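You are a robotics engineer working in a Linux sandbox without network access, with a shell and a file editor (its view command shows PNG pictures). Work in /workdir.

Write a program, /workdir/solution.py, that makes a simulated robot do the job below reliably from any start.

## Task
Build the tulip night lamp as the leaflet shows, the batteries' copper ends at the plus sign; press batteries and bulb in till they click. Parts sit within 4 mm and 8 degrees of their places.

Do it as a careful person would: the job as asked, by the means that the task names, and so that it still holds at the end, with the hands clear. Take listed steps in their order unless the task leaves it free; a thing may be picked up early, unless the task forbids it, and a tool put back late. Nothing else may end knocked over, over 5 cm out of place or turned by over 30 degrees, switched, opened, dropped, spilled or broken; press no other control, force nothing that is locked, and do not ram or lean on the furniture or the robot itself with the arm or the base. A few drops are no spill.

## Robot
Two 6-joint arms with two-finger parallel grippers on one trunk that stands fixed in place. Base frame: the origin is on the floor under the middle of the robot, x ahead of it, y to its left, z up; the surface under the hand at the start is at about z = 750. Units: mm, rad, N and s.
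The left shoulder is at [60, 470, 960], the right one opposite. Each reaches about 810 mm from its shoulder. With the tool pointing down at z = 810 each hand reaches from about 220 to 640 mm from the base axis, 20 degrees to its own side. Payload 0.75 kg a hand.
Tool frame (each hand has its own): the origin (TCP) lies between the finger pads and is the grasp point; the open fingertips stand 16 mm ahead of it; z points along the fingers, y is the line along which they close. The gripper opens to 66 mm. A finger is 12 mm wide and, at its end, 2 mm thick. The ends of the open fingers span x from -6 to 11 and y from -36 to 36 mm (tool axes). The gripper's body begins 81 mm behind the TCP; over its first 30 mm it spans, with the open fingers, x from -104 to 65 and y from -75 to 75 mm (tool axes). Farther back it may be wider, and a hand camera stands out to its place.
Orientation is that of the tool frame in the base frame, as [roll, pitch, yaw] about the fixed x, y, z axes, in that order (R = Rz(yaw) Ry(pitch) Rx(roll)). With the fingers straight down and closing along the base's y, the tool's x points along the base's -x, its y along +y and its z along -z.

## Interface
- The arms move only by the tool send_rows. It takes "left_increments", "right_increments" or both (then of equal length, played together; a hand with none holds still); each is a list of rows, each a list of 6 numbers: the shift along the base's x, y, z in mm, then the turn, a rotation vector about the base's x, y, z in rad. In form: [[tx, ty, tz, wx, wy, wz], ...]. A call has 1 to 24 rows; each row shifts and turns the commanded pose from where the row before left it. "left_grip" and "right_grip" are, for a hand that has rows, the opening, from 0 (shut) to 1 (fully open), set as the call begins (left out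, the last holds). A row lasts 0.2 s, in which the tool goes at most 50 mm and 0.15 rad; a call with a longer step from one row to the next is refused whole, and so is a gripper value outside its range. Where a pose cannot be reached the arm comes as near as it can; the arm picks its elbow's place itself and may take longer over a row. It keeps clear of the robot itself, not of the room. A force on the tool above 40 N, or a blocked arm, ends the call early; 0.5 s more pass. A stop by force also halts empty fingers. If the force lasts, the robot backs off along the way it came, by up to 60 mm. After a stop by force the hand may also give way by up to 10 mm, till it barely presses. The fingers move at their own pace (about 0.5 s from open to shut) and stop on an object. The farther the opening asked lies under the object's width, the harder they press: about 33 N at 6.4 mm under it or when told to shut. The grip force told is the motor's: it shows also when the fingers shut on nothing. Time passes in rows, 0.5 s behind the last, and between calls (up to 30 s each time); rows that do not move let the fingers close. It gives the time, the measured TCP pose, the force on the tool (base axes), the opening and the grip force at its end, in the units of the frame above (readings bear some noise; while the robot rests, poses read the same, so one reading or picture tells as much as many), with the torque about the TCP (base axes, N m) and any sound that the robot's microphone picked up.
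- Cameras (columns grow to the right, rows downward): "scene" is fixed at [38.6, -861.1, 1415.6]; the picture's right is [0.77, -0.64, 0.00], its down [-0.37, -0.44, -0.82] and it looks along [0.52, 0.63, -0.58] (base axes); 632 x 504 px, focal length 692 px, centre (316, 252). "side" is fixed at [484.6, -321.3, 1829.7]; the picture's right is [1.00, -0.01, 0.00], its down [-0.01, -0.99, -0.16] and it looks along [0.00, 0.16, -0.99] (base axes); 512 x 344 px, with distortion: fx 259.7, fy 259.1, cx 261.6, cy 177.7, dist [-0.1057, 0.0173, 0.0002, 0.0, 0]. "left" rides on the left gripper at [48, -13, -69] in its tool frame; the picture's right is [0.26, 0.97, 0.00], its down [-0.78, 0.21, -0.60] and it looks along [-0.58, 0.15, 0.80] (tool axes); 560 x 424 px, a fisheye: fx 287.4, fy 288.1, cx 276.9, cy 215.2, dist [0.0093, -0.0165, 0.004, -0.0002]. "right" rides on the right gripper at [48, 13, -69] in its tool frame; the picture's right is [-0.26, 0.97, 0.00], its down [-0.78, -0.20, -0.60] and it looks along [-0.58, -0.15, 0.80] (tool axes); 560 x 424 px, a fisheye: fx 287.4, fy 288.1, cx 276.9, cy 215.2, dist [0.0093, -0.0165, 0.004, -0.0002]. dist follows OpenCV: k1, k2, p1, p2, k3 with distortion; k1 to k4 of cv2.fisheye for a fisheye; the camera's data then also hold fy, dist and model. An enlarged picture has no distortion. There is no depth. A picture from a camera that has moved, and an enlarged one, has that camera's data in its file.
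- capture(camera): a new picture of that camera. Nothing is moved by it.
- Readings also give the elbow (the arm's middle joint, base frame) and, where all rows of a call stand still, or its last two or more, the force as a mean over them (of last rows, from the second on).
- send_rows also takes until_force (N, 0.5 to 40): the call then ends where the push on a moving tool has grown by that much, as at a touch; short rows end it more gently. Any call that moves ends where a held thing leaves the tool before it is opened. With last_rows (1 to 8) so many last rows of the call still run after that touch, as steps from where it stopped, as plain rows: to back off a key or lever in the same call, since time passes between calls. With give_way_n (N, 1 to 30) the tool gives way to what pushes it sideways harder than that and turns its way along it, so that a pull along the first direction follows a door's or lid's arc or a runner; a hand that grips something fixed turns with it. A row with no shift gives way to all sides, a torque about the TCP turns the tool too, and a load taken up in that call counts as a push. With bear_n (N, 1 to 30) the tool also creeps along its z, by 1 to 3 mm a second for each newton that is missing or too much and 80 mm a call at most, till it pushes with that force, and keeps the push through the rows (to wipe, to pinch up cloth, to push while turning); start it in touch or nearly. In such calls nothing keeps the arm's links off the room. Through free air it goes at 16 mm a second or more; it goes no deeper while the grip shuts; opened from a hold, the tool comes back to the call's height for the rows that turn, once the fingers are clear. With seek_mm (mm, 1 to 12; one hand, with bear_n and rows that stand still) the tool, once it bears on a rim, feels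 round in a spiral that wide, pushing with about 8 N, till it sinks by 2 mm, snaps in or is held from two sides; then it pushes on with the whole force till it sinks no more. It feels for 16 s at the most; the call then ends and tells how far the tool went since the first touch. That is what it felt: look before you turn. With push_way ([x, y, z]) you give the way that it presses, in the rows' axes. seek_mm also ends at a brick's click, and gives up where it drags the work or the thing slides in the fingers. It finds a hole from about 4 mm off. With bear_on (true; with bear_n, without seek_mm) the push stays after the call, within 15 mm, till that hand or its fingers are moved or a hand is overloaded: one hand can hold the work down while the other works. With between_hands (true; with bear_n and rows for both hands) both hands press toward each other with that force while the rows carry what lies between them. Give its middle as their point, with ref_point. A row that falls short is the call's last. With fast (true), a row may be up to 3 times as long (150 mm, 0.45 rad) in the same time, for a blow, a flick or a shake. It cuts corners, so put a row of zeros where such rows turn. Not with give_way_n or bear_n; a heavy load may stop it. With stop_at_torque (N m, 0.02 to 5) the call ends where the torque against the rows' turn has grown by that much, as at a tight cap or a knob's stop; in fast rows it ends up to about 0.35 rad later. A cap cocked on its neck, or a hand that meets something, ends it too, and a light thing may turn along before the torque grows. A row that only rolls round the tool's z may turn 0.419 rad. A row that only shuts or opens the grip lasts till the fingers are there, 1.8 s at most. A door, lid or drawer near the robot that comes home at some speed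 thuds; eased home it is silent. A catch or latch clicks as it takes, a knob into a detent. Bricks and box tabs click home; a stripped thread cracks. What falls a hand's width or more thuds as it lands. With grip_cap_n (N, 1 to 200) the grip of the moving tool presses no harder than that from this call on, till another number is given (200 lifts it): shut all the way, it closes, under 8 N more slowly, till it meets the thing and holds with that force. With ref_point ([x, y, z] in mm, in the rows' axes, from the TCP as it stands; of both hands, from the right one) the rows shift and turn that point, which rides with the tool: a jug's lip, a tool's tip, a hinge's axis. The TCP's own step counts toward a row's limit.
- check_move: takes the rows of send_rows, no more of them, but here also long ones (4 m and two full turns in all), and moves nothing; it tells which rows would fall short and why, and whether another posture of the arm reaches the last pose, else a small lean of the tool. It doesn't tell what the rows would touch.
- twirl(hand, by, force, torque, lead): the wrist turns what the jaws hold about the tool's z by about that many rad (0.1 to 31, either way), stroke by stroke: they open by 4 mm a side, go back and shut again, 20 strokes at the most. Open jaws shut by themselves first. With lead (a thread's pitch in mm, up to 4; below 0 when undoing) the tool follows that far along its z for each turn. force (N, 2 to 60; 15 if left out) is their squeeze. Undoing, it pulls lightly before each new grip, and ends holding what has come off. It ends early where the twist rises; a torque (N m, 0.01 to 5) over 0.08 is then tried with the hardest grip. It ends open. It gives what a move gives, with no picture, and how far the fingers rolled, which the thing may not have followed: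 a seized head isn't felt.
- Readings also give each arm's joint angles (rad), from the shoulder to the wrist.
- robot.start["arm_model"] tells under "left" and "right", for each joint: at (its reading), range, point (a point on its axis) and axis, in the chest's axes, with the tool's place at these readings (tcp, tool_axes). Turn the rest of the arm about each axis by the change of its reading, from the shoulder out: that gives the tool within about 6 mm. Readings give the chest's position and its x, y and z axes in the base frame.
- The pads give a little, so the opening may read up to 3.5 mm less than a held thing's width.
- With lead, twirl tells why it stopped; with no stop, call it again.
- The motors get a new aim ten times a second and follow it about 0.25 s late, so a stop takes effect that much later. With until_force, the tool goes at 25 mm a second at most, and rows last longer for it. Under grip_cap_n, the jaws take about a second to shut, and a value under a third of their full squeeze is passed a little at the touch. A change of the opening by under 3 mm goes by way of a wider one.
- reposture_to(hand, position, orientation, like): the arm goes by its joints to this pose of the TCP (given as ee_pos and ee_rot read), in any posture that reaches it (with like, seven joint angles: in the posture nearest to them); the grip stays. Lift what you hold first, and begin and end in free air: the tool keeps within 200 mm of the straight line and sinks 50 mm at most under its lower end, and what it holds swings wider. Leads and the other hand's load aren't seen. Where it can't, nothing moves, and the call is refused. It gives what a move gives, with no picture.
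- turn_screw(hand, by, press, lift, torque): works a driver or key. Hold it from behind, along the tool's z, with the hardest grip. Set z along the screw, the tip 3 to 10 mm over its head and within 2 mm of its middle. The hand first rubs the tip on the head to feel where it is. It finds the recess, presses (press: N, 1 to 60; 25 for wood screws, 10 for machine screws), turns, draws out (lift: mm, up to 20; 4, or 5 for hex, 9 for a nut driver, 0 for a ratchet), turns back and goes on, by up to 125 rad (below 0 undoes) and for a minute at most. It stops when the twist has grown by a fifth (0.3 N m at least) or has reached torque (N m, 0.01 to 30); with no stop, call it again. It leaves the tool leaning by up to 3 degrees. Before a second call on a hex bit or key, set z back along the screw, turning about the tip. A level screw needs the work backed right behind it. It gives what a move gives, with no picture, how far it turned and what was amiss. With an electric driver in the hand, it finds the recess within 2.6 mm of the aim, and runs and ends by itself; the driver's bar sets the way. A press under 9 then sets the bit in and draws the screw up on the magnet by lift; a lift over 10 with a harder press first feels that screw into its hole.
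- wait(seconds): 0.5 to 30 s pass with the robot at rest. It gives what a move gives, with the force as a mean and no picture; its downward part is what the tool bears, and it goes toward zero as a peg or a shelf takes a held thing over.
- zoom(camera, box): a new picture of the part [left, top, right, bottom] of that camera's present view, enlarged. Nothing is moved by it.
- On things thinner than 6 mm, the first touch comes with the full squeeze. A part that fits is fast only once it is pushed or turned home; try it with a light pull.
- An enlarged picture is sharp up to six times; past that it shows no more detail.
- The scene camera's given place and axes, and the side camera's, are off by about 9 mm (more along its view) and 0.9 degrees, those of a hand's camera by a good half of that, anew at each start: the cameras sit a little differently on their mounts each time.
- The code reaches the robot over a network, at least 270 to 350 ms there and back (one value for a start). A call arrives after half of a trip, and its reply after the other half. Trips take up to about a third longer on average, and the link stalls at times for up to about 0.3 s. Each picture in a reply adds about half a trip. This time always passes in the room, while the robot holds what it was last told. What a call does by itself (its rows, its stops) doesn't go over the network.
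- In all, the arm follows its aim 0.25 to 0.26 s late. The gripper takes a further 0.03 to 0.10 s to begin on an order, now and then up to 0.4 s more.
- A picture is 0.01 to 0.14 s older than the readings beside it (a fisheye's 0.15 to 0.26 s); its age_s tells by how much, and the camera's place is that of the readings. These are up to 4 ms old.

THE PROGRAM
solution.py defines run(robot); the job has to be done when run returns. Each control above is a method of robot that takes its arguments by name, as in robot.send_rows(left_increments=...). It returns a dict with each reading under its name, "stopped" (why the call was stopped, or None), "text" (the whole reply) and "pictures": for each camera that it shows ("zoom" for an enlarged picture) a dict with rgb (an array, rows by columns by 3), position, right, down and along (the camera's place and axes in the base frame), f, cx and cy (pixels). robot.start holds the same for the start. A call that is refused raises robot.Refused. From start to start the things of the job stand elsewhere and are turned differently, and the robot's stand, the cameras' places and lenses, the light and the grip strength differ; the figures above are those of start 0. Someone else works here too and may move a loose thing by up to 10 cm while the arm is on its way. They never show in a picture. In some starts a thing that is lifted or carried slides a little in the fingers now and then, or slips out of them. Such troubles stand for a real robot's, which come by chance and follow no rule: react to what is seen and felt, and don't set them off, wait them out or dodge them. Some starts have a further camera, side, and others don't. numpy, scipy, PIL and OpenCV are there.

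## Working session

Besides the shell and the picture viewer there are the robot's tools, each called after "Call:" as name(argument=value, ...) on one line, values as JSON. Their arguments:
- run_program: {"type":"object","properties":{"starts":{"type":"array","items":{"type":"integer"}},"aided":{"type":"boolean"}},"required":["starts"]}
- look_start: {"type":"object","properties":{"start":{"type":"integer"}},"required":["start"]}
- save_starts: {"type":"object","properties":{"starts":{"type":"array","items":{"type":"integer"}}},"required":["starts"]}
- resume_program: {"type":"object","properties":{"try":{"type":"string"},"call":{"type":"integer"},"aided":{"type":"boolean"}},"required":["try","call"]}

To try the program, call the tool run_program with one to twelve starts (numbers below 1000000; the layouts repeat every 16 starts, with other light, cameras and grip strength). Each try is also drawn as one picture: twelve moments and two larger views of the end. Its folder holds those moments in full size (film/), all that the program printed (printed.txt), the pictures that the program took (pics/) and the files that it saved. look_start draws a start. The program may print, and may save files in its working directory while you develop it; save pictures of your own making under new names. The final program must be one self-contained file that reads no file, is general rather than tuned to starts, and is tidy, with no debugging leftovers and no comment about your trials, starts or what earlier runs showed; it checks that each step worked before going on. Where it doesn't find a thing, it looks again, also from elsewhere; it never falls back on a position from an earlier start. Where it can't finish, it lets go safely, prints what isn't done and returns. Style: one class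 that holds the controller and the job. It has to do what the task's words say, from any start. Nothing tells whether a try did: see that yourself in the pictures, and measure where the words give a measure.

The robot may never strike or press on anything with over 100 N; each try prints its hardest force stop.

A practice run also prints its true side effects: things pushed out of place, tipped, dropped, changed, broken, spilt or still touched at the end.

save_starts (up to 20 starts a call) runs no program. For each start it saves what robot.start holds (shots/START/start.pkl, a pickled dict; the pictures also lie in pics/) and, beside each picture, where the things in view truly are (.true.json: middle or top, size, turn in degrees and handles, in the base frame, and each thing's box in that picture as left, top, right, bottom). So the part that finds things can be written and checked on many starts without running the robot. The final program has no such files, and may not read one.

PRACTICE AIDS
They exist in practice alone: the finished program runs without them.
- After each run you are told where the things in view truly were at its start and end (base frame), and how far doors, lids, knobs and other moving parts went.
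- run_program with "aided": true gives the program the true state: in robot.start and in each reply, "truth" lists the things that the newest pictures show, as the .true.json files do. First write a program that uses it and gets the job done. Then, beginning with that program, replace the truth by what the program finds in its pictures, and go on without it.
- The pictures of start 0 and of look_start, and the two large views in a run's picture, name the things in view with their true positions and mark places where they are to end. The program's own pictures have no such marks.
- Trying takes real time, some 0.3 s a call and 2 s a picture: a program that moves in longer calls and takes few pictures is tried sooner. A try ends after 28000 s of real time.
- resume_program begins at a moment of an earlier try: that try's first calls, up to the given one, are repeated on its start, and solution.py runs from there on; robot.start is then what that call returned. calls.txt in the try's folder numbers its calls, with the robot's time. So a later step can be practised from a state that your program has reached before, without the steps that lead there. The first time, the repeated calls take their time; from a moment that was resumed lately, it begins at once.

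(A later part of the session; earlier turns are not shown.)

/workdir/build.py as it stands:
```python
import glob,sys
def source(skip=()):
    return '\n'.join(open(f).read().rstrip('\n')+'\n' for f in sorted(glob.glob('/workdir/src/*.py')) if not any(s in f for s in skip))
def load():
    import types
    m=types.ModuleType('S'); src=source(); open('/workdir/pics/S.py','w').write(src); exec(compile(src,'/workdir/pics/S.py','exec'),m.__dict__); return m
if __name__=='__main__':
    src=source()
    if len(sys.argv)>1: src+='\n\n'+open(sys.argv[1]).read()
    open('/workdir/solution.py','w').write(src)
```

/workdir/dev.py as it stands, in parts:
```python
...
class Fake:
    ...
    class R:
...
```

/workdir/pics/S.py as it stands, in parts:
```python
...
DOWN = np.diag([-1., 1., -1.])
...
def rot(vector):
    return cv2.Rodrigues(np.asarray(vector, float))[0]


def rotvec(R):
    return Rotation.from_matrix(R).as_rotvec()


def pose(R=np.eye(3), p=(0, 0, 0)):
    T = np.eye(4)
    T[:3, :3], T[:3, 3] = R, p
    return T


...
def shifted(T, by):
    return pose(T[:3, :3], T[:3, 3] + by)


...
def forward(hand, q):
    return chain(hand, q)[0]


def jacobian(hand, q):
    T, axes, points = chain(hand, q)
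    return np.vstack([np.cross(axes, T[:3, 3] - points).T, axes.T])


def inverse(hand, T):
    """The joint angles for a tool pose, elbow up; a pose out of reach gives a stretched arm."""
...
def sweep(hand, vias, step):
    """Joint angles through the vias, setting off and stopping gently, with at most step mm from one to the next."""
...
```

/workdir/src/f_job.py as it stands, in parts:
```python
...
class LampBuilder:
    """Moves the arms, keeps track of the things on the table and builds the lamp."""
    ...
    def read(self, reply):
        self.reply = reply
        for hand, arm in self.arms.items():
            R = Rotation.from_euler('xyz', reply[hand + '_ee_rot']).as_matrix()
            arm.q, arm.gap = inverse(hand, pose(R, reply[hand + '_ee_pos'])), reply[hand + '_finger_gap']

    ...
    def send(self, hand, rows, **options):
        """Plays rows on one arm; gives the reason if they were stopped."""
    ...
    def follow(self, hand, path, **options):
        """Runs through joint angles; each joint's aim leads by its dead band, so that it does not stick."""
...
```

```bash
cd /workdir && ls -l --time-style=full-iso runs/007_start4/pics | sed -n '2p;$p' | awk '{print $7}'; ls -l --time-style=full-iso runs/007_start4/ | awk '{print $7,$9}'; cat > x2.py <<'EOF'
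import pickle
def run(robot):
    b=LampBuilder(robot); h='right'; arm=b.arms[h]; rng=np.random.default_rng(1); log=[]
    aim=[arm.q.copy()]
    def go(path,tag,still=0,**o):
        rows=[]; A=forward(h,aim[0])
        for q in path:
            B=forward(h,q); rows.append(np.r_[B[:3,3]-A[:3,3],rotvec(B[:3,:3]@A[:3,:3].T)]); A=B
        aim[0]=path[-1]; st=b.send(h,rows+[np.zeros(6)]*still,**o)
        log.append(dict(tag=tag,aim=aim[0],q=arm.q,n=len(path),r={k:v for k,v in b.reply.items() if k.startswith('right') or k in('clock','stopped')})); return st
    def wait(t):
        b.read(robot.wait(seconds=t)); log.append(dict(tag='wait',aim=aim[0],q=arm.q,n=0,r={k:v for k,v in b.reply.items() if k.startswith('right') or k in('clock','stopped')}))
    for P in ([300,-230,870],[470,-90,850]):
        q0=inverse(h,pose(rot(Z*.7)@DOWN,P)); go(sweep(h,[aim[0],q0],25),'far'); wait(.5); wait(1); wait(4)
        for k in range(6):
            sg=rng.choice([-1,1],6)
            for d in ([12,12,12,3,3,3] if k%2 else [40,5,1.5,1.5]):
                go(list(np.linspace(aim[0],aim[0]+sg*d*1e-3,2 if k<4 else 5)[1:]),'step')
                if d>10: wait(.5)
            go(list(np.linspace(aim[0],q0,4)[1:]),'back')
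    q0=inverse(h,pose(rot(Z*.6)@DOWN,[430,-270,800])); go(sweep(h,[aim[0],q0],25),'far',right_grip=0.)
    T=forward(h,q0)
    for k in range(1,14):
        z=-20-3*k; n=3 if k>1 else 8
        go([inverse(h,shifted(T,Z*(z+(3 if k>1 else 23)*(1-i/n)))) for i in range(1,n+1)],'press',2)
        print(z,b.reply['right_ee_pos'],b.reply['right_mean force'],b.reply['stopped'])
        if b.reply['stopped'] or abs(b.reply['right_mean force'][2])>28: break
    b.send(h,[[0,0,10,0,0,0]]*5); print('up',b.reply['right_ee_pos'])
    for F in (3,6,12):
        st=b.send(h,[[0,0,-2.5,0,0,0]]*24,until_force=F); print(F,st,b.reply['right_ee_pos'],b.reply['right_force'],b.reply['clock'])
        b.read(robot.wait(seconds=.5)); print('  ',b.reply['right_ee_pos'],b.reply['right_mean force'])
        b.send(h,[[0,0,10,0,0,0]]*4); print('up',b.reply['right_ee_pos'])
    b.send(h,[[0,0,-2.5,0,0,0]]*12)
    for F in (5,15):
        st=b.send(h,np.zeros((10,6)),bear_n=F); print('bear',F,st,b.reply['right_ee_pos'],b.reply['right_mean force'],b.reply['clock'],b.reply['text'][:200])
    b.send(h,[[0,0,10,0,0,0]]*6)
    pickle.dump(log,open('log.pkl','wb'))
EOF
python3 build.py x2.py
```

```text
00:00:00.000000000
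00:00:00.000000000
 
00:00:00.000000000 calls.txt
20:06:16.999866318 film
00:00:00.000000000 film.png
20:05:38.147866696 log.pkl
20:04:47.192526471 pics
20:05:33.823866738 printed.txt
19:50:18.906840592 solution.py
```

Call:
run_program(starts=[4])

```text
start 4: the program ran to its end; ended at 213 s after 130 calls; force stops 0; side effects: none; picture: runs/008_start4/film.png
truly, at the start (base frame, mm): wooden lamp foot middle [292.0, -141.0, 771.0], turned -162.0 degrees; green moss deck middle [282.0, -330.0, 770.0], turned 128.0 degrees; pink chenille tulip middle [356.0, 172.0, 810.0], turned -87.0 degrees; pink chenille tulip middle [360.0, 97.0, 810.0], turned -87.0 degrees; pink chenille tulip middle [364.0, 22.0, 810.0], turned -87.0 degrees; clear dome middle [300.0, -516.0, 842.0], turned -6.0 degrees; pink bow ring middle [480.0, -158.0, 757.0], turned -94.0 degrees; teal battery middle [271.0, 212.0, 765.0], turned 58.0 degrees; teal battery middle [418.0, 81.0, 762.0], turned -11.0 degrees; plug-in bulb middle [286.0, 154.0, 765.0], turned 4.0 degrees; tulip board middle [318.0, 95.0, 764.0], turned -87.0 degrees; dome board middle [317.0, -404.0, 754.0], turned -92.0 degrees; green floral tape roll middle [510.0, 345.0, 756.0], turned -90.0 degrees; night lamp leaflet middle [741.0, -47.0, 926.0], turned -89.0 degrees; pink pipe cleaner flower middle [608.0, 180.0, 769.0], turned -84.0 degrees
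truly, at the end (base frame, mm): wooden lamp foot middle [292.0, -141.0, 771.0], turned -162.0 degrees; green moss deck middle [282.0, -330.0, 770.0], turned 128.0 degrees; pink chenille tulip middle [356.0, 172.0, 810.0], turned -87.0 degrees; pink chenille tulip middle [360.0, 97.0, 810.0], turned -87.0 degrees; pink chenille tulip middle [364.0, 22.0, 810.0], turned -87.0 degrees; clear dome middle [300.0, -516.0, 842.0], turned -6.0 degrees; pink bow ring middle [480.0, -158.0, 757.0], turned -94.0 degrees; teal battery middle [271.0, 212.0, 765.0], turned 58.0 degrees; teal battery middle [418.0, 81.0, 762.0], turned -11.0 degrees; plug-in bulb middle [286.0, 154.0, 765.0], turned 4.0 degrees; dome board middle [317.0, -404.0, 754.0], turned -92.0 degrees; tulip board middle [318.0, 95.0, 764.0], turned -87.0 degrees; lilac pipe cleaner middle [762.0, -264.0, 778.0]; tan rubber band middle [601.0, -551.0, 751.0]; lilac pipe cleaner middle [762.0, -261.0, 768.0]; lilac pipe cleaner middle [761.0, -248.0, 759.0]
-23 [426.6, -270.0, 783.8] [0.91, 0.79, 2.45] None
-26 [426.4, -270.3, 780.8] [-0.17, 0.02, 2.45] None
-29 [426.4, -270.4, 777.6] [0.77, 0.39, 2.53] None
-32 [426.4, -270.6, 774.3] [-0.53, -0.16, 2.1] None
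-35 [426.4, -270.9, 771.1] [-0.51, 0.44, 2.1] None
-38 [426.3, -270.7, 768.2] [0.14, 0.24, 2.21] None
-41 [426.2, -270.9, 764.8] [-0.19, -0.37, 3.12] None
-44 [426.4, -270.9, 764.8] [-3.01, -1.98, 11.76] None
-47 [426.5, -271.0, 764.8] [-6.07, -3.85, 18.37] None
-50 [426.6, -271.0, 764.8] [-9.19, -5.81, 24.74] None
-53 [426.7, -271.0, 764.8] [-12.4, -7.5, 30.98] None
up [419.2, -274.1, 785.6]
3 stopped in row 9 (right hand): the force on the tool changed by as much as was asked; the commanded pose now lies on the row's line, as far along as the tool got [425.1, -271.2, 783.8] [1.4, 1.1, -1.0] 181.5
   [425.0, -271.3, 783.9] [0.71, 0.77, -1.03]
up [420.7, -273.6, 814.2]
6 None [428.0, -270.4, 773.0] [1.3, 0.3, 1.9] 190.2
   [427.7, -270.5, 772.6] [0.75, 0.18, 2.24]
up [419.8, -274.1, 794.5]
12 stopped in row 22 (right hand): the force on the tool changed by as much as was asked; the commanded pose now lies on the row's line, as far along as the tool got [427.9, -270.4, 764.6] [-1.6, -0.3, 2.3] 198.5
   [427.9, -270.4, 764.6] [-1.85, -0.6, 0.29]
up [423.2, -272.1, 792.5]
bear 5 None [431.4, -269.0, 764.7] [-1.68, -1.6, 6.33] 207.7 clock: 207.7
left_ee_pos: [343.2, 87.7, 978.9]
left_ee_rot: [3.128, -0.012, 3.14]
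left_force: [-0.7, 0.1, 0.1]
left_mean force: [-0.18, 0.1, -0.03]
left_wrist_torque: [0.01, -0.03, 0.0]
left_finger_ga
bear 15 None [431.5, -269.0, 764.6] [-6.55, -4.59, 17.11] 210.6 clock: 210.6
left_ee_pos: [343.2, 87.7, 978.9]
left_ee_rot: [3.128, -0.012, 3.14]
left_force: [-0.3, -0.6, 0.5]
left_mean force: [0.13, -0.07, 0.07]
left_wrist_torque: [0.0, -0.03, 0.0]
left_finger_ga
```

```bash
cd /workdir; ls -l --time-style=full-iso runs/008_start4/ | awk '{print $7,$9}'; cat > a11.py <<'EOF'
from dev import *
np.set_printoptions(precision=1,suppress=True,linewidth=220,formatter={'float':lambda x:'%6.1f'%x})
L=pickle.load(open('runs/008_start4/log.pkl','rb')); p=None
for e in L[:104]:
    if p is not None and (e['tag']=='far' or 0<L.index(e)<30 if False else True):
        if e['tag']=='far': print('far')
        else: print('%-4s'%e['tag'],e['n'],(e['aim']-p['aim'])[[0,1,2,4]]*1e3,(e['q']-p['q'])*1e3,(e['aim']-e['q'])*1e3)
    p=e
EOF
sed -i 's/(e\[.tag.\]==.far. or 0<L.index(e)<30 if False else True)/True/' a11.py; python3 a11.py | sed -n '1,34p;55,88p'
```

```text
 
00:00:00.000000000 calls.txt
20:12:02.471862960 film
00:00:00.000000000 film.png
20:11:44.955863130 log.pkl
20:07:46.344688026 pics
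20:11:42.263863156 printed.txt
20:07:44.587362381 solution.py
wait 0 [   0.0    0.0    0.0    0.0] [   1.2   -0.5    1.6   -1.2   -1.0    0.9] [  12.6    5.1   -2.3  -12.7  -11.1   12.7]
wait 0 [   0.0    0.0    0.0    0.0] [  -0.4   -0.8    2.0    2.5   -1.3   -1.8] [  13.0    6.0   -4.3  -15.2   -9.7   14.5]
wait 0 [   0.0    0.0    0.0    0.0] [   0.8   -0.8    1.9    0.0   -1.2    0.8] [  12.1    6.7   -6.3  -15.2   -8.6   13.7]
step 1 [ -40.0   40.0   40.0  -40.0] [ -31.8   18.2   39.1   33.7  -39.2  -39.2] [   3.9   28.5   -5.4   -8.9   -9.4   13.0]
wait 0 [   0.0    0.0    0.0    0.0] [  -0.7    5.9   -0.1    0.4   -0.7   -1.0] [   4.6   22.6   -5.2   -9.4   -8.7   13.9]
step 1 [  -5.0    5.0    5.0   -5.0] [  -5.4    0.1    4.4    5.4   -4.7   -1.9] [   5.0   27.5   -4.6   -9.7   -9.0   10.9]
step 1 [  -1.5    1.5    1.5   -1.5] [  -0.7    1.7    2.4    1.5   -4.1   -0.8] [   4.1   27.3   -5.5   -9.7   -6.4   10.2]
step 1 [  -1.5    1.5    1.5   -1.5] [  -0.9   -0.8    4.3    0.2   -1.4   -2.1] [   3.5   29.6   -8.3   -8.4   -6.5   10.7]
back 3 [  48.0  -48.0  -48.0   48.0] [  40.6  -10.5  -41.1  -40.7   43.7   40.8] [  10.9   -7.9  -15.2  -15.7   -2.1   17.9]
step 1 [  12.0   12.0  -12.0   12.0] [  11.8   -2.0  -13.6  -10.5   14.3   -2.9] [  11.1    6.1  -13.5  -17.2   -4.4    8.8]
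wait 0 [   0.0    0.0    0.0    0.0] [   0.7    0.1   -1.9   -0.0    1.7   -1.3] [  10.5    6.0  -11.6  -17.1   -6.1   10.1]
step 1 [  12.0   12.0  -12.0   12.0] [  12.4   -0.3   -7.9  -11.8    8.7  -10.8] [  10.1   18.3  -15.7  -17.4   -2.8    8.9]
wait 0 [   0.0    0.0    0.0    0.0] [   1.6    0.5   -1.9   -2.5    0.6    3.0] [   8.5   17.8  -13.8  -14.9   -3.4    5.9]
step 1 [  12.0   12.0  -12.0   12.0] [  14.1    4.4  -11.4  -13.4   15.2  -10.5] [   6.4   25.4  -14.5  -13.5   -6.6    4.3]
wait 0 [   0.0    0.0    0.0    0.0] [   0.1    0.9   -0.9   -0.3   -0.2   -7.7] [   6.3   24.5  -13.6  -13.2   -6.5   12.0]
step 1 [   3.0    3.0   -3.0    3.0] [   1.9    2.5   -2.7   -3.6    2.2    0.9] [   7.4   25.0  -13.9  -12.6   -5.7    8.1]
step 1 [   3.0    3.0   -3.0    3.0] [   1.9    1.7   -0.7   -0.1    0.9   -4.0] [   8.4   26.2  -16.2  -15.5   -3.6    9.1]
step 1 [   3.0    3.0   -3.0    3.0] [   5.0    4.9   -5.2   -6.3    1.3   -3.5] [   6.4   24.4  -14.0  -12.2   -2.0    9.6]
back 3 [ -45.0  -45.0   45.0  -45.0] [ -41.7  -16.3   35.5   44.9  -39.4   33.7] [   3.1   -4.3   -4.5  -12.2   -7.6   20.9]
step 1 [ -40.0   40.0  -40.0   40.0] [ -37.1    3.0  -22.2  -38.9   31.1   44.3] [   0.2   32.7  -22.3  -13.2    1.3   16.6]
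wait 0 [   0.0    0.0    0.0    0.0] [  -1.7    4.9   -6.0   -0.6    6.2   -0.5] [   1.9   27.8  -16.3  -12.7   -4.9   17.1]
step 1 [  -5.0    5.0   -5.0    5.0] [  -2.9    4.2   -0.8   -6.5   -0.4   14.8] [  -0.3   28.6  -20.5  -11.1    0.5    7.3]
step 1 [  -1.5    1.5   -1.5    1.5] [  -2.5    0.7   -2.3    0.1    1.6    0.5] [   0.7   29.4  -19.8  -12.7    0.5    8.3]
step 1 [  -1.5    1.5   -1.5    1.5] [  -1.2    0.6   -1.3   -0.0    0.7   -1.2] [   0.4   30.3  -20.0  -14.2    1.3   11.0]
back 3 [  48.0  -48.0   48.0  -48.0] [  38.3  -10.3   27.0   44.3  -29.6  -47.9] [  10.1   -7.4    1.1  -10.5  -17.1   10.9]
step 1 [ -12.0  -12.0   12.0   12.0] [  -5.3  -12.9   17.2   14.2   -3.3    5.3] [   3.5   -6.5   -4.2  -12.7   -1.7   17.6]
wait 0 [   0.0    0.0    0.0    0.0] [  -0.2   -1.0    1.4    0.0   -0.4   -0.2] [   3.7   -5.5   -5.5  -12.7   -1.4   17.8]
step 1 [ -12.0  -12.0   12.0   12.0] [  -8.5  -11.7    8.7    6.5   11.2   15.9] [   0.2   -5.8   -2.2   -7.2   -0.5   13.9]
wait 0 [   0.0    0.0    0.0    0.0] [  -1.0   -1.1    0.8    1.4    2.2   -1.7] [   1.2   -4.7   -3.0   -8.6   -2.8   15.7]
step 1 [ -12.0  -12.0   12.0   12.0] [ -12.8  -12.7   12.7   10.8   10.7   11.4] [   2.0   -4.0   -3.7   -7.4   -1.5   16.3]
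wait 0 [   0.0    0.0    0.0    0.0] [  -0.3   -0.7    0.6    0.3    2.0    0.6] [   2.2   -3.4   -4.3   -7.7   -3.5   15.7]
step 1 [  -3.0   -3.0    3.0    3.0] [  -4.7   -0.7    1.2    3.3    2.0    6.5] [   3.9   -5.6   -2.5   -8.0   -2.5   12.2]
step 1 [  -3.0   -3.0    3.0    3.0] [  -0.6   -2.1    2.8    3.3    3.0    2.7] [   1.5   -6.5   -2.2   -8.2   -2.5   12.5]
step 1 [  -3.0   -3.0    3.0    3.0] [  -2.4   -4.6    1.4    1.9    4.7    7.7] [   0.9   -4.9   -0.7   -7.2   -4.2    7.8]
wait 0 [   0.0    0.0    0.0    0.0] [   0.1    1.1   -1.7   -0.0    0.6    0.1] [   2.0   20.1  -35.5  -10.9   15.9    4.0]
step 1 [  40.0  -40.0   40.0  -40.0] [  36.6   -2.5   24.1  -36.7  -26.2   38.5] [   5.4  -17.4  -19.7  -14.1    2.1    5.6]
wait 0 [   0.0    0.0    0.0    0.0] [   1.0   -0.8    4.0   -2.3   -5.0    1.7] [   4.4  -16.6  -23.7  -11.9    7.1    3.8]
step 1 [   5.0   -5.0    5.0   -5.0] [   4.1   -0.1   -0.4   -3.1    0.7   -0.1] [   5.2  -21.4  -18.3  -13.8    1.4    8.9]
step 1 [   1.5   -1.5    1.5   -1.5] [   1.3   -0.5   -0.1   -2.1   -0.3    0.8] [   5.5  -22.4  -16.7  -13.2    0.1    9.6]
step 1 [   1.5   -1.5    1.5   -1.5] [   0.7   -2.2    4.2   -1.4   -5.9    1.3] [   6.2  -21.8  -19.5  -13.3    4.5    9.8]
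back 3 [ -48.0   48.0  -48.0   48.0] [ -42.7    4.7  -32.0   41.6   40.3  -40.2] [   0.9   21.5  -35.5   -6.8   12.2    2.0]
step 1 [ -12.0  -12.0  -12.0  -12.0] [ -11.0    3.4  -23.1   -6.0    2.9    4.3] [  -0.1    6.1  -24.4  -12.9   -2.7    9.7]
wait 0 [   0.0    0.0    0.0    0.0] [  -1.1   -0.2   -0.0   -0.1   -1.8   -0.0] [   1.0    6.3  -24.3  -12.8   -0.9    9.7]
step 1 [ -12.0  -12.0  -12.0  -12.0] [ -12.5    2.3  -16.1  -10.1  -10.7   12.8] [   1.5   -8.0  -20.2  -14.6   -2.2    9.0]
wait 0 [   0.0    0.0    0.0    0.0] [   0.4    0.5   -5.2   -1.2    1.8    0.7] [   1.1   -8.5  -15.0  -13.4   -4.0    8.3]
step 1 [ -12.0  -12.0  -12.0  -12.0] [ -12.8   -0.3   -0.4   -9.0  -18.7   10.5] [   1.9  -20.2  -26.7  -16.4    2.7    9.8]
wait 0 [   0.0    0.0    0.0    0.0] [  -0.4   -0.0   -2.0   -0.0    1.0   -0.5] [   2.3  -20.2  -24.7  -16.3    1.7   10.2]
step 1 [  -3.0   -3.0   -3.0   -3.0] [   0.1   -0.6   -1.9  -10.9   -1.6    6.8] [  -0.8  -22.6  -25.9   -8.4    0.4    6.4]
step 1 [  -3.0   -3.0   -3.0   -3.0] [  -3.0   -2.0   -3.4   -2.2   -7.5    2.7] [  -0.8  -23.6  -25.5   -9.2    4.8    6.7]
step 1 [  -3.0   -3.0   -3.0   -3.0] [  -5.6    1.1   -9.2    0.6    1.0   -0.8] [   1.8  -27.8  -19.3  -12.7    0.9   10.5]
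back 3 [  45.0   45.0   45.0   45.0] [  38.6   -1.6   41.5   45.7   36.4  -42.2] [   8.2   18.8  -15.8  -13.4    9.5    7.7]
step 1 [  40.0   40.0  -40.0  -40.0] [  41.0   38.7  -22.4   34.4  -30.7   38.2] [   7.3   20.2  -33.4   -7.8    0.3    9.6]
wait 0 [   0.0    0.0    0.0    0.0] [   0.0    0.7   -0.0    3.7   -6.0   -0.2] [   7.2   19.5  -33.4  -11.5    6.2    9.7]
step 1 [   5.0    5.0   -5.0   -5.0] [   4.8    5.4   -5.2    0.9   -0.4    2.5] [   7.4   19.1  -33.2   -7.4    1.7   12.2]
step 1 [   1.5    1.5   -1.5   -1.5] [   4.2    3.2   -4.1   -0.3   -1.3    4.2] [   4.7   17.4  -30.6   -5.6    1.5    9.5]
step 1 [   1.5    1.5   -1.5   -1.5] [   0.1    0.1   -0.4    6.2  -10.5    1.9] [   6.2   18.7  -31.7  -10.3   10.5    9.1]
back 3 [ -48.0  -48.0   48.0   48.0] [ -43.7   -3.3   35.9  -40.6   47.1  -42.3] [   1.9  -26.0  -19.6  -17.7   11.3    3.4]
step 1 [  12.0  -12.0   12.0  -12.0] [   7.3  -11.9   13.1  -15.7   -7.5    4.7] [   6.6  -26.0  -20.7  -14.0    6.8   10.7]
wait 0 [   0.0    0.0    0.0    0.0] [   1.8   -0.3   -0.4   -2.1    0.8    4.3] [   4.9  -25.7  -20.3  -11.9    6.0    6.5]
step 1 [  12.0  -12.0   12.0  -12.0] [  12.8   -8.9    3.9  -12.7   -5.2   15.7] [   4.0  -28.7  -12.3  -11.2   -0.9    2.7]
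wait 0 [   0.0    0.0    0.0    0.0] [  -0.1   -1.8    3.1    0.9   -2.4   -4.2] [   4.1  -27.0  -15.4  -12.1    1.5    6.9]
step 1 [  12.0  -12.0   12.0  -12.0] [  11.3   -9.1    7.9  -13.0   -8.7   14.6] [   4.8  -29.8  -11.3  -11.1   -1.8    4.4]
wait 0 [   0.0    0.0    0.0    0.0] [   0.1   -1.0    0.6   -1.0    0.6    1.3] [   4.7  -28.8  -11.8  -10.1   -2.3    3.0]
step 1 [   3.0   -3.0    3.0   -3.0] [   0.8   -1.1    1.5   -0.1   -1.3    0.8] [   6.9  -30.7  -10.3  -13.0   -4.0    5.2]
step 1 [   3.0   -3.0    3.0   -3.0] [   2.9   -8.0   11.9   -2.7  -10.7   -0.1] [   6.9  -25.7  -19.2  -13.3    3.7    8.3]
step 1 [   3.0   -3.0    3.0   -3.0] [   1.7   -0.2   -1.0    0.0    1.2   -0.4] [   8.3  -28.5  -15.2  -16.3   -0.5   11.7]
back 3 [ -45.0   45.0  -45.0   45.0] [ -37.6    3.5  -28.4   37.9   34.4  -33.8] [   0.9   13.1  -31.8   -9.2   10.1    0.5]
step 4 [ -40.0   40.0  -40.0  -40.0] [ -39.2   32.4  -34.7  -37.1  -37.3   33.9] [   0.1   20.7  -37.1  -12.1    7.4    6.6]
```

```bash
cd /workdir && cat > a11.py <<'EOF'
from dev import *
np.set_printoptions(precision=1,suppress=True,linewidth=220,formatter={'float':lambda x:'%5.0f'%x})
L=pickle.load(open('runs/008_start4/log.pkl','rb')); p=None; R=[]
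def fuse(r):
    q=np.delete(r['right_joint angles'],2); T=forward('right',q); M=pose(Rotation.from_euler('xyz',r['right_ee_rot']).as_matrix(),r['right_ee_pos'])
    d=np.r_[M[:3,3]-T[:3,3],rotvec(M[:3,:3]@T[:3,:3].T)]; R.append(d); w=np.r_[[1/.12]*3,[1/.002]*3]
    return q+np.linalg.lstsq(np.vstack([jacobian('right',q)*w[:,None],np.eye(6)/.00053]),np.r_[d*w,np.zeros(6)],rcond=None)[0]
for e in L[:104]:
    e['q']=fuse(e['r'])
    if p is not None:
        if e['tag']=='far': print('far')
        else: print('%-4s'%e['tag'],e['n'],(e['aim']-p['aim'])[[0,1,2,4]]*1e3,(e['q']-p['q'])*1e3,(e['aim']-e['q'])*1e3)
    p=e
print((np.mean(R,0)*[1,1,1,1e3,1e3,1e3]).round(2).tolist(),(np.std(R,0)*[1,1,1,1e3,1e3,1e3]).round(2).tolist())
EOF
python3 a11.py | sed -n '1,27p;55,80p;$p'
```

```text
wait 0 [    0     0     0     0] [   -0    -0     1     2    -0    -0] [   14     5    -2   -16   -12    15]
wait 0 [    0     0     0     0] [    1    -0     1    -0    -1     0] [   13     5    -4   -16   -10    15]
wait 0 [    0     0     0     0] [    0    -1     2     0    -0     0] [   12     7    -6   -16   -10    15]
step 1 [  -40    40    40   -40] [  -31    19    39    33   -40   -39] [    4    28    -5    -9   -10    14]
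wait 0 [    0     0     0     0] [   -0     5     0    -0    -0    -0] [    4    23    -5    -9   -10    14]
step 1 [   -5     5     5    -5] [   -6     1     4     7    -5    -3] [    6    27    -4   -11   -10    12]
step 1 [   -1     2     2    -1] [   -0     2     2     0    -4     0] [    4    27    -5   -10    -7    11]
step 1 [   -1     2     2    -1] [   -0    -1     4    -0    -2    -0] [    3    29    -8    -8    -6     9]
back 3 [   48   -48   -48    48] [   41   -10   -42   -41    45    38] [   10    -9   -14   -14    -3    19]
step 1 [   12    12   -12    12] [   12    -2   -14   -11    16    -1] [   10     5   -12   -15    -7     8]
wait 0 [    0     0     0     0] [    0    -0    -1     0     0    -0] [   10     5   -11   -15    -7     8]
step 1 [   12    12   -12    12] [   12    -1    -7   -10     8   -13] [   10    18   -15   -17    -3     9]
wait 0 [    0     0     0     0] [    2     1    -2    -2     2     0] [    9    17   -13   -15    -5     9]
step 1 [   12    12   -12    12] [   14     4   -10   -14    14    -8] [    6    25   -15   -13    -7     5]
wait 0 [    0     0     0     0] [    0     2    -2    -0     0    -7] [    6    24   -13   -13    -7    12]
step 1 [    3     3    -3     3] [    2     2    -2    -5     2     0] [    7    25   -14   -11    -6     9]
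step 1 [    3     3    -3     3] [    2     2    -0    -0     0    -2] [    8    26   -16   -14    -3     8]
step 1 [    3     3    -3     3] [    5     5    -6    -5     3    -5] [    6    24   -13   -12    -3    10]
back 3 [  -45   -45    45   -45] [  -42   -16    35    45   -38    35] [    3    -5    -3   -12   -10    20]
step 1 [  -40    40   -40    40] [  -37     3   -22   -38    31    43] [    0    31   -21   -14    -1    17]
wait 0 [    0     0     0     0] [   -0     4    -6    -4     6     2] [    1    27   -15   -10    -7    15]
step 1 [   -5     5    -5     5] [   -4     5    -1    -3     0    12] [    0    27   -19   -12    -2     8]
step 1 [   -1     2    -2     1] [   -2     0    -2    -0     0     0] [    1    29   -19   -13    -1    10]
step 1 [   -1     2    -2     1] [   -1    -0    -0    -0    -0    -0] [    1    30   -20   -15     1    11]
back 3 [   48   -48    48   -48] [   38   -10    27    45   -30   -50] [   11    -7     1   -12   -17    13]
step 1 [  -12   -12    12    12] [   -5   -12    17    12    -2     7] [    3    -7    -3   -12    -3    18]
wait 0 [    0     0     0     0] [   -0    -2     2    -0    -0     1] [    3    -5    -5   -12    -3    17]
wait 0 [    0     0     0     0] [    0     2    -4     0     2     0] [    2    19   -34   -10    14     5]
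step 1 [   40   -40    40   -40] [   37    -4    26   -36   -29    38] [    5   -17   -20   -14     3     7]
wait 0 [    0     0     0     0] [    1    -0     3    -2    -2     2] [    5   -17   -23   -12     5     5]
step 1 [    5    -5     5    -5] [    4    -1     1    -3    -0     2] [    5   -21   -18   -14     0     8]
step 1 [    1    -1     1    -2] [    1    -0    -0    -2    -0     0] [    5   -22   -17   -13    -1    10]
step 1 [    1    -1     1    -2] [    1    -2     4    -2    -6     2] [    6   -22   -19   -13     4     9]
back 3 [  -48    48   -48    48] [  -43     5   -33    42    40   -42] [    1    21   -34    -7    11     3]
step 1 [  -12   -12   -12   -12] [  -11     3   -22    -7     2     3] [   -0     6   -25   -12    -3    12]
wait 0 [    0     0     0     0] [   -1     1    -2    -0    -0     2] [    1     6   -23   -12    -3    10]
step 1 [  -12   -12   -12   -12] [  -12     2   -15   -10   -11    12] [    1    -8   -20   -14    -3    10]
wait 0 [    0     0     0     0] [    0    -0    -4    -0     0     0] [    1    -8   -16   -14    -4    10]
step 1 [  -12   -12   -12   -12] [  -13     0    -1    -9   -17    12] [    2   -20   -26   -17     2    10]
wait 0 [    0     0     0     0] [   -0    -0    -2    -0     0    -0] [    2   -20   -25   -17     1    10]
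step 1 [   -3    -3    -3    -3] [    0    -0    -2   -11    -2     6] [   -1   -23   -26    -9     0     7]
step 1 [   -3    -3    -3    -3] [   -3    -1    -5    -3    -5     1] [   -1   -24   -24    -9     3     9]
step 1 [   -3    -3    -3    -3] [   -5     0    -7    -0    -0     2] [    1   -28   -19   -12    -0    10]
back 3 [   45    45    45    45] [   38    -2    42    47    35   -42] [    9    19   -17   -14    10     7]
step 1 [   40    40   -40   -40] [   41    39   -23    35   -30    37] [    8    20   -33    -9    -0    10]
wait 0 [    0     0     0     0] [    0     1    -1     3    -5     0] [    7    19   -32   -12     5    10]
step 1 [    5     5    -5    -5] [    5     5    -5     0    -0     3] [    7    19   -32    -7    -0    12]
step 1 [    1     1    -1    -2] [    4     4    -6    -0     0     6] [    5    16   -28    -6    -2     8]
step 1 [    1     1    -1    -2] [   -0    -1     1     7   -12     0] [    6    18   -30   -11     9     9]
back 3 [  -48   -48    48    48] [  -43    -4    36   -42    47   -42] [    2   -26   -18   -17    10     3]
step 1 [   12   -12    12   -12] [    7   -12    14   -16    -9     5] [    6   -26   -20   -14     6    10]
wait 0 [    0     0     0     0] [    2    -0    -0    -2     0     3] [    5   -26   -20   -12     6     7]
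step 1 [   12   -12    12   -12] [   12    -9     4   -12    -4    14] [    4   -29   -12   -12    -1     5]
[0.13, 0.09, 0.01, 0.81, -0.66, -0.86] [0.25, 0.29, 0.31, 0.96, 1.04, 1.11]
```

```bash
cd /workdir && cat > x2.py <<'EOF'
def run(robot):
    b=LampBuilder(robot); h='right'; arm=b.arms[h]
    q0=inverse(h,pose(rot(Z*.7)@DOWN,[400,-150,860])); b.follow(h,sweep(h,[arm.q,q0],40))
    last=[None]
    def rep(tag):
        q=np.delete(b.reply['right_joint angles'],2)*1000; p=np.array(b.reply['right_ee_pos'])
        if last[0] is not None: print(tag,np.round(q-last[0][0]).astype(int),np.round(p-last[0][1],1),'%.1f'%(b.reply['clock']-last[0][2]))
        last[0]=q,p,b.reply['clock']
    rep('')
    for k in range(2): b.read(robot.wait(seconds=.5)); rep('wait')
    for k in range(4): b.send(h,np.zeros((1,6))); rep('zero1')
    for k in range(2): b.send(h,np.zeros((3,6))); rep('zero3')
    b.send(h,[[0,0,-4,0,0,0]]*6+[[0]*6]*2); rep('down')
    for name,rows in (('one',[[0,0,-1,0,0,0]]),('one+2',[[0,0,-1,0,0,0]]+[[0]*6]*2),('three',[[0,0,-.33,0,0,0]]*3),('three+2',[[0,0,-1,0,0,0]]*3+[[0]*6]*2),('tiny',[[0,0,-.02,0,0,0]])):
        for k in range(5): b.send(h,rows); rep(name)
EOF
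python3 build.py x2.py
```

```text
(no output)
```

Call:
run_program(starts=[4], aided=true)

```text
start 4: the program ran to its end; ended at 51 s after 35 calls; force stops 0; side effects: none; picture: runs/009_start4/film.png
truly, at the start (base frame, mm): wooden lamp foot middle [292.0, -141.0, 771.0], turned -162.0 degrees; green moss deck middle [282.0, -330.0, 770.0], turned 128.0 degrees; pink chenille tulip middle [356.0, 172.0, 810.0], turned -87.0 degrees; pink chenille tulip middle [360.0, 97.0, 810.0], turned -87.0 degrees; pink chenille tulip middle [364.0, 22.0, 810.0], turned -87.0 degrees; clear dome middle [300.0, -516.0, 842.0], turned -6.0 degrees; pink bow ring middle [480.0, -158.0, 757.0], turned -94.0 degrees; teal battery middle [271.0, 212.0, 765.0], turned 58.0 degrees; teal battery middle [418.0, 81.0, 762.0], turned -11.0 degrees; plug-in bulb middle [286.0, 154.0, 765.0], turned 4.0 degrees; tulip board middle [318.0, 95.0, 764.0], turned -87.0 degrees; dome board middle [317.0, -404.0, 754.0], turned -92.0 degrees; green floral tape roll middle [510.0, 345.0, 756.0], turned -90.0 degrees; night lamp leaflet middle [741.0, -47.0, 926.0], turned -89.0 degrees; pink pipe cleaner flower middle [608.0, 180.0, 769.0], turned -84.0 degrees
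truly, at the end (base frame, mm): wooden lamp foot middle [292.0, -141.0, 771.0], turned -162.0 degrees; green moss deck middle [282.0, -330.0, 770.0], turned 128.0 degrees; pink chenille tulip middle [356.0, 172.0, 810.0], turned -87.0 degrees; pink chenille tulip middle [360.0, 97.0, 810.0], turned -87.0 degrees; pink chenille tulip middle [364.0, 22.0, 810.0], turned -87.0 degrees; clear dome middle [300.0, -516.0, 842.0], turned -6.0 degrees; pink bow ring middle [480.0, -158.0, 757.0], turned -94.0 degrees; teal battery middle [271.0, 212.0, 765.0], turned 58.0 degrees; teal battery middle [418.0, 81.0, 762.0], turned -11.0 degrees; plug-in bulb middle [286.0, 154.0, 765.0], turned 4.0 degrees; tulip board middle [318.0, 95.0, 764.0], turned -87.0 degrees; dome board middle [317.0, -404.0, 754.0], turned -92.0 degrees; night lamp leaflet middle [741.0, -47.0, 926.0], turned -89.0 degrees; green floral tape roll middle [510.0, 345.0, 756.0], turned -90.0 degrees; lilac pipe cleaner middle [761.0, -248.0, 759.0]; lilac pipe cleaner middle [762.0, -252.0, 763.0]
wait [ 0  0  0  2  0 -1] [-0.2 -0.1 -0.4] 1.4
wait [0 0 0 0 0 0] [-0.4  0.  -0.3] 1.4
zero1 [0 0 1 0 0 0] [-0.1  0.  -0.3] 1.1
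zero1 [ 0  2  0  0 -1  0] [-0.2  0.  -0.2] 1.1
zero1 [0 0 0 0 0 0] [ 0.2  0.  -0.4] 1.1
zero1 [0 0 0 0 0 0] [-0.1  0.  -0.2] 1.1
zero3 [0 0 0 0 0 0] [-0.1  0.  -0.2] 1.5
zero3 [0 0 2 0 0 0] [-0.6  0.  -0.3] 1.5
down [  0  37  21   0 -62  -2] [  0.8   0.2 -22.1] 2.5
one [0 0 0 0 0 0] [-0.2 -0.1 -0.3] 1.1
one [ 0  1  0  0 -3  0] [ 0.   0.3 -0.9] 1.0
one [ 0  2  2  0 -4  0] [ 0.2 -0.1 -1.2] 1.1
one [ 0  2  0  0 -3  0] [ 0.   0.4 -1.1] 1.1
one [ 0  2  2  0 -4  0] [ 0.   0.1 -0.9] 1.0
one+2 [ 0  1  1  0 -1  0] [ 0.1 -0.2 -1. ] 1.5
one+2 [ 0  2  0  0 -2  0] [-0.2  0.1 -0.8] 1.5
one+2 [ 0  0  2  0 -3  0] [ 0.  -0.3 -0.9] 1.4
one+2 [ 0  4  0  0 -2  0] [-0.4 -0.2 -1.6] 1.5
one+2 [ 0  1  2  0 -4  0] [ 0.2  0.3 -1.2] 1.5
three [0 2 0 0 0 0] [-0.3 -0.1 -0.4] 1.5
three [ 2  3  2  0 -1  0] [-0.1 -0.3 -1.9] 1.4
three [ 0  2  0  0 -2  0] [-0.1  0.2 -0.6] 1.5
three [ 0  0  0  0 -4  0] [-0.1  0.  -1. ] 1.5
three [ 0  2  1  0 -5  0] [ 0.4  0.3 -0.9] 1.5
three+2 [ 0  3  2  0 -7  0] [ 0.2 -0.2 -2.6] 1.8
three+2 [ 0  6  2  0 -7  0] [-0.2  0.2 -2.7] 1.9
three+2 [ 0  7  2  0 -7  0] [ 0.1 -0.2 -3.4] 1.9
three+2 [ 0  7  1  0 -7  0] [ 0.   0.4 -3. ] 1.9
three+2 [ 0  3  2  2 -7  0] [-0.1 -0.2 -2.3] 1.9
tiny [0 0 0 0 0 0] [-0.1 -0.2 -0.3] 1.1
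tiny [ 0  0  2  0 -2  0] [-0.2 -0.1 -0.3] 1.1
tiny [0 0 0 0 0 0] [-0.1 -0.1 -0.3] 1.1
tiny [0 0 0 0 0 0] [-0.2 -0.1 -0.2] 1.1
tiny [0 0 0 0 0 0] [-0.1  0.2 -0.3] 1.1
```

```bash
cd /workdir && cat > x2.py <<'EOF'
def run(robot):
    b=LampBuilder(robot); h='right'; arm=b.arms[h]
    q0=inverse(h,pose(rot(Z*.7)@DOWN,[400,-150,860])); b.follow(h,sweep(h,[arm.q,q0],40))
    last=[None]
    def rep(tag):
        q=np.delete(b.reply['right_joint angles'],2)*1000; p=np.array(b.reply['right_ee_pos'])
        if last[0] is not None: print(tag,np.round(q-last[0][0]).astype(int),np.round(p-last[0][1],1),'%.1f'%(b.reply['clock']-last[0][2]))
        last[0]=q,p,b.reply['clock']
    rep('')
    b.send(h,[[0,0,0,0,0,.02]]*2); rep('rz')
    for k in range(6): b.send(h,[[0,0,0,0,0,.003]]); rep('rz3')
    aim=q0
    for sg,first in (([1,1,-1,-1,-1,1],50),([-1,-1,1,1,1,-1],60)):
      for d in [first]+[3]*7:
        A=forward(h,aim); aim=aim+np.array(sg)*d/1000; B=forward(h,aim); row=np.r_[B[:3,3]-A[:3,3],rotvec(B[:3,:3]@A[:3,:3].T)]
        b.send(h,[row/3]*3+[row*0]*2 if d>3 else [row]); rep('j%d %s'%(d,np.round(row*[1,1,1,1e3,1e3,1e3],1)))
EOF
python3 build.py x2.py
```

```text
(no output)
```

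Call:
run_program(starts=[4], aided=true)

```text
start 4: the program ran to its end; ended at 30 s after 24 calls; force stops 0; side effects: none; picture: runs/010_start4/film.png
truly, at the start (base frame, mm): wooden lamp foot middle [292.0, -141.0, 771.0], turned -162.0 degrees; green moss deck middle [282.0, -330.0, 770.0], turned 128.0 degrees; pink chenille tulip middle [356.0, 172.0, 810.0], turned -87.0 degrees; pink chenille tulip middle [360.0, 97.0, 810.0], turned -87.0 degrees; pink chenille tulip middle [364.0, 22.0, 810.0], turned -87.0 degrees; clear dome middle [300.0, -516.0, 842.0], turned -6.0 degrees; pink bow ring middle [480.0, -158.0, 757.0], turned -94.0 degrees; teal battery middle [271.0, 212.0, 765.0], turned 58.0 degrees; teal battery middle [418.0, 81.0, 762.0], turned -11.0 degrees; plug-in bulb middle [286.0, 154.0, 765.0], turned 4.0 degrees; tulip board middle [318.0, 95.0, 764.0], turned -87.0 degrees; dome board middle [317.0, -404.0, 754.0], turned -92.0 degrees; green floral tape roll middle [510.0, 345.0, 756.0], turned -90.0 degrees; night lamp leaflet middle [741.0, -47.0, 926.0], turned -89.0 degrees; pink pipe cleaner flower middle [608.0, 180.0, 769.0], turned -84.0 degrees
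truly, at the end (base frame, mm): wooden lamp foot middle [292.0, -141.0, 771.0], turned -162.0 degrees; green moss deck middle [282.0, -330.0, 770.0], turned 128.0 degrees; pink chenille tulip middle [356.0, 172.0, 810.0], turned -87.0 degrees; pink chenille tulip middle [360.0, 97.0, 810.0], turned -87.0 degrees; pink chenille tulip middle [364.0, 22.0, 810.0], turned -87.0 degrees; clear dome middle [300.0, -516.0, 842.0], turned -6.0 degrees; pink bow ring middle [480.0, -158.0, 757.0], turned -94.0 degrees; teal battery middle [271.0, 212.0, 765.0], turned 58.0 degrees; teal battery middle [418.0, 81.0, 762.0], turned -11.0 degrees; plug-in bulb middle [286.0, 154.0, 765.0], turned 4.0 degrees; tulip board middle [318.0, 95.0, 764.0], turned -87.0 degrees; dome board middle [317.0, -404.0, 754.0], turned -92.0 degrees; night lamp leaflet middle [741.0, -47.0, 926.0], turned -89.0 degrees; green floral tape roll middle [510.0, 345.0, 756.0], turned -90.0 degrees; lilac pipe cleaner middle [761.0, -248.0, 759.0]; lilac pipe cleaner middle [762.0, -252.0, 763.0]
rz [  0   5   0   2   0 -41] [-1.2  0.1 -2.7] 1.3
rz3 [ 0  2  0 -2  0  0] [ 0.  -0.2 -0.5] 1.1
rz3 [ 0  0  0  0  0 -5] [ 0.1  0.1 -0.2] 1.1
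rz3 [0 0 0 0 0 0] [-0.2 -0.1 -0.2] 1.1
rz3 [ 0  0  0  0  0 -7] [ 0.   0.  -0.1] 1.1
rz3 [0 1 0 0 0 0] [-0.1  0.1 -0.1] 1.2
rz3 [ 0  0  0  0  0 -7] [ 0.   0.  -0.1] 1.1
j50 [  4.7  26.   -9.7   5.4 -66.5  23.3] [ 47  46 -42 -45 -48  46] [ 3.3 23.  -9.9] 1.9
j3 [ 0.2  1.6 -0.6  0.6 -3.9  1.5] [ 4  3 -5  0  0  1] [ 0.4  1.9 -0.8] 1.0
j3 [ 0.2  1.6 -0.6  0.6 -3.9  1.5] [ 5  2  0 -9 -5 13] [ 0.   1.9 -0.1] 1.1
j3 [ 0.2  1.6 -0.6  0.6 -3.9  1.5] [ 2  5 -7  0  0  1] [ 0.2  1.7 -1.2] 1.1
j3 [ 0.2  1.6 -0.6  0.6 -3.9  1.5] [ 2  4 -3 -4  0  0] [ 0.2  1.  -0.6] 1.1
j3 [ 0.2  1.6 -0.6  0.7 -3.9  1.5] [  1   1  -2   0 -14   0] [ 1.7  2.8 -0.1] 1.0
j3 [ 0.2  1.6 -0.6  0.7 -3.9  1.5] [ 6  0  0  0 -2  0] [-1.2  1.2 -0.1] 1.1
j3 [ 0.2  1.6 -0.6  0.7 -3.9  1.5] [ 1  6 -3 -3  0  6] [-0.4  0.9 -1.7] 1.1
j60 [ -4.8 -31.8  11.6  -9.3  79.3 -28.9] [-54 -25  50  49  49 -56] [ -4.9 -29.4  -2.3] 1.8
j3 [-0.3 -1.5  0.6 -0.2  4.  -1.4] [-2 -3  4  0  2 -2] [ 0.1 -1.   0.8] 1.1
j3 [-0.3 -1.5  0.6 -0.2  4.  -1.4] [-3 -4  8  5  0  0] [-1.1 -2.3  0. ] 1.2
j3 [-0.3 -1.5  0.6 -0.1  4.  -1.3] [-4 -1  0  3  4 -7] [ 0.2 -1.5  0.5] 1.1
j3 [-0.4 -1.5  0.6 -0.1  4.  -1.3] [-3 -2  0  4  5  0] [-0.2 -1.   0.9] 1.1
j3 [-0.4 -1.5  0.6 -0.1  4.  -1.3] [-4 -2  4  3  2 -7] [-0.6 -1.7 -0.2] 1.1
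j3 [-0.4 -1.5  0.6 -0.   4.  -1.3] [-1 -5  3  0  0 -2] [ 0.1 -0.9  1.4] 1.0
j3 [-0.4 -1.5  0.6 -0.   4.  -1.3] [-2 -4  6  6  5  0] [-0.9 -1.6  1.1] 1.1
```

```bash
cd /workdir && cat > x2.py <<'EOF'
def run(robot):
    b=LampBuilder(robot); h='right'; arm=b.arms[h]
    q0=inverse(h,pose(rot(Z*.7)@DOWN,[400,-150,860])); b.follow(h,sweep(h,[arm.q,q0],40))
    def series(tag,first,row,n):
        b.send(h,[np.array(first)/3]*3+[np.zeros(6)]*2); Q=[];P=[]
        for k in range(n+1):
            Q.append(np.delete(b.reply['right_joint angles'],2)*1000); P.append(b.reply['right_ee_pos'])
            if k<n: b.send(h,[row])
        print(tag)
        for name,d in zip('012345',np.diff(Q,axis=0).T):
            if abs(d).sum()>5: print(' q'+name,np.round(d).astype(int).tolist())
        for name,d in zip('xyz',np.diff(P,axis=0).T): print(' '+name,np.round(d,1).tolist())
    series('rz1',[0,0,0,0,0,.04],[0,0,0,0,0,.001],14)
    series('rz3+down',[0,0,-6,0,0,.02],[0,0,-1,0,0,.003],7)
    series('side',[15,-15,0,0,0,0],[.7,-.7,0,0,0,0],9)
    series('up',[0,0,30,0,0,0],[0,0,1,0,0,0],9)
    series('out',[20,20,0,0,0,0],[.7,.7,0,0,0,0],9)
EOF
python3 build.py x2.py
```

```text
(no output)
```

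Call:
run_program(starts=[4], aided=true)

```text
start 4: the program ran to its end; ended at 64 s after 54 calls; force stops 0; side effects: none; picture: runs/011_start4/film.png
truly, at the start (base frame, mm): wooden lamp foot middle [292.0, -141.0, 771.0], turned -162.0 degrees; green moss deck middle [282.0, -330.0, 770.0], turned 128.0 degrees; pink chenille tulip middle [356.0, 172.0, 810.0], turned -87.0 degrees; pink chenille tulip middle [360.0, 97.0, 810.0], turned -87.0 degrees; pink chenille tulip middle [364.0, 22.0, 810.0], turned -87.0 degrees; clear dome middle [300.0, -516.0, 842.0], turned -6.0 degrees; pink bow ring middle [480.0, -158.0, 757.0], turned -94.0 degrees; teal battery middle [271.0, 212.0, 765.0], turned 58.0 degrees; teal battery middle [418.0, 81.0, 762.0], turned -11.0 degrees; plug-in bulb middle [286.0, 154.0, 765.0], turned 4.0 degrees; tulip board middle [318.0, 95.0, 764.0], turned -87.0 degrees; dome board middle [317.0, -404.0, 754.0], turned -92.0 degrees; green floral tape roll middle [510.0, 345.0, 756.0], turned -90.0 degrees; night lamp leaflet middle [741.0, -47.0, 926.0], turned -89.0 degrees; pink pipe cleaner flower middle [608.0, 180.0, 769.0], turned -84.0 degrees
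truly, at the end (base frame, mm): wooden lamp foot middle [292.0, -141.0, 771.0], turned -162.0 degrees; green moss deck middle [282.0, -330.0, 770.0], turned 128.0 degrees; pink chenille tulip middle [356.0, 172.0, 810.0], turned -87.0 degrees; pink chenille tulip middle [360.0, 97.0, 810.0], turned -87.0 degrees; pink chenille tulip middle [364.0, 22.0, 810.0], turned -87.0 degrees; clear dome middle [300.0, -516.0, 842.0], turned -6.0 degrees; pink bow ring middle [480.0, -158.0, 757.0], turned -94.0 degrees; teal battery middle [271.0, 212.0, 765.0], turned 58.0 degrees; teal battery middle [418.0, 81.0, 762.0], turned -11.0 degrees; plug-in bulb middle [286.0, 154.0, 765.0], turned 4.0 degrees; tulip board middle [318.0, 95.0, 764.0], turned -87.0 degrees; night lamp leaflet middle [741.0, -47.0, 926.0], turned -89.0 degrees; dome board middle [317.0, -404.0, 754.0], turned -92.0 degrees; lilac pipe cleaner middle [762.0, -264.0, 778.0]; lilac pipe cleaner middle [761.0, -248.0, 759.0]; lilac pipe cleaner middle [762.0, -252.0, 763.0]
rz1
 q5 [0, 0, 0, -7, 0, 0, 0, 0, 0, 0, 0, -7, 0, 0]
 x [0.0, 0.0, 0.0, -0.3, -0.1, 0.0, -0.1, 0.0, 0.0, 0.0, -0.1, 0.0, 0.0, 0.0]
 y [0.0, -0.1, 0.0, -0.1, 0.0, 0.0, 0.0, 0.0, -0.3, 0.0, 0.0, 0.0, 0.0, 0.0]
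 z [-0.1, -0.1, -0.1, -0.3, -0.1, -0.2, -0.1, -0.1, -0.1, -0.1, -0.1, 0.0, -0.1, 0.0]
rz3+down
 q1 [0, 0, 0, 3, 2, 3, 0]
 q2 [3, 2, 2, 0, 0, 2, 0]
 q4 [-3, -4, -3, -2, 0, -5, -4]
 q5 [-8, 0, 0, 0, -7, 0, -7]
 x [-0.4, 0.0, 0.2, -0.4, 0.2, 0.4, 0.3]
 y [-0.1, 0.0, 0.1, -0.6, 0.2, 0.0, 0.3]
 z [-1.1, -0.5, -0.6, -2.2, -0.7, -1.1, -0.3]
side
 q0 [-1, -2, -4, -1, -2, -2, -3, -2, -4]
 q5 [-1, -2, -4, -3, 0, -4, -1, -4, -2]
 x [0.5, 0.3, 0.7, 0.9, 0.4, 0.7, 0.9, 0.9, 0.7]
 y [-0.6, -0.6, -1.0, -0.7, -0.4, -1.2, -0.6, -0.8, -0.9]
 z [-0.2, 0.0, -1.1, -0.1, -0.1, -0.2, 0.0, -0.2, 0.2]
up
 q1 [-2, 0, 0, -2, -1, 0, 0, -6, 0]
 q2 [-3, -2, -2, -1, -4, -2, -1, -2, 0]
 q4 [1, 4, 2, 1, 4, 5, 4, 1, 4]
 x [0.2, 0.3, 0.5, 0.1, 0.5, -0.5, 0.1, 0.4, -0.2]
 y [0.0, 0.4, 0.3, 0.1, 0.2, -0.3, 0.2, 0.2, -0.2]
 z [1.3, 1.0, 0.9, 0.7, 1.3, 0.9, 1.2, 1.8, 0.4]
out
 q1 [4, 3, 4, 5, 2, 3, 2, 4, 3]
 q2 [-7, -4, -5, -11, -3, -5, -6, -5, -7]
 q4 [4, 0, 2, 5, 0, 3, 2, 4, 1]
 x [0.8, 0.4, 0.8, 1.2, 0.5, 0.7, 0.5, 0.5, 1.0]
 y [0.6, 0.3, 0.9, 1.2, 0.5, 0.6, 0.6, 0.6, 0.7]
 z [-0.1, -0.8, 0.1, -0.2, 0.1, 0.6, 0.0, 0.0, -0.1]
```

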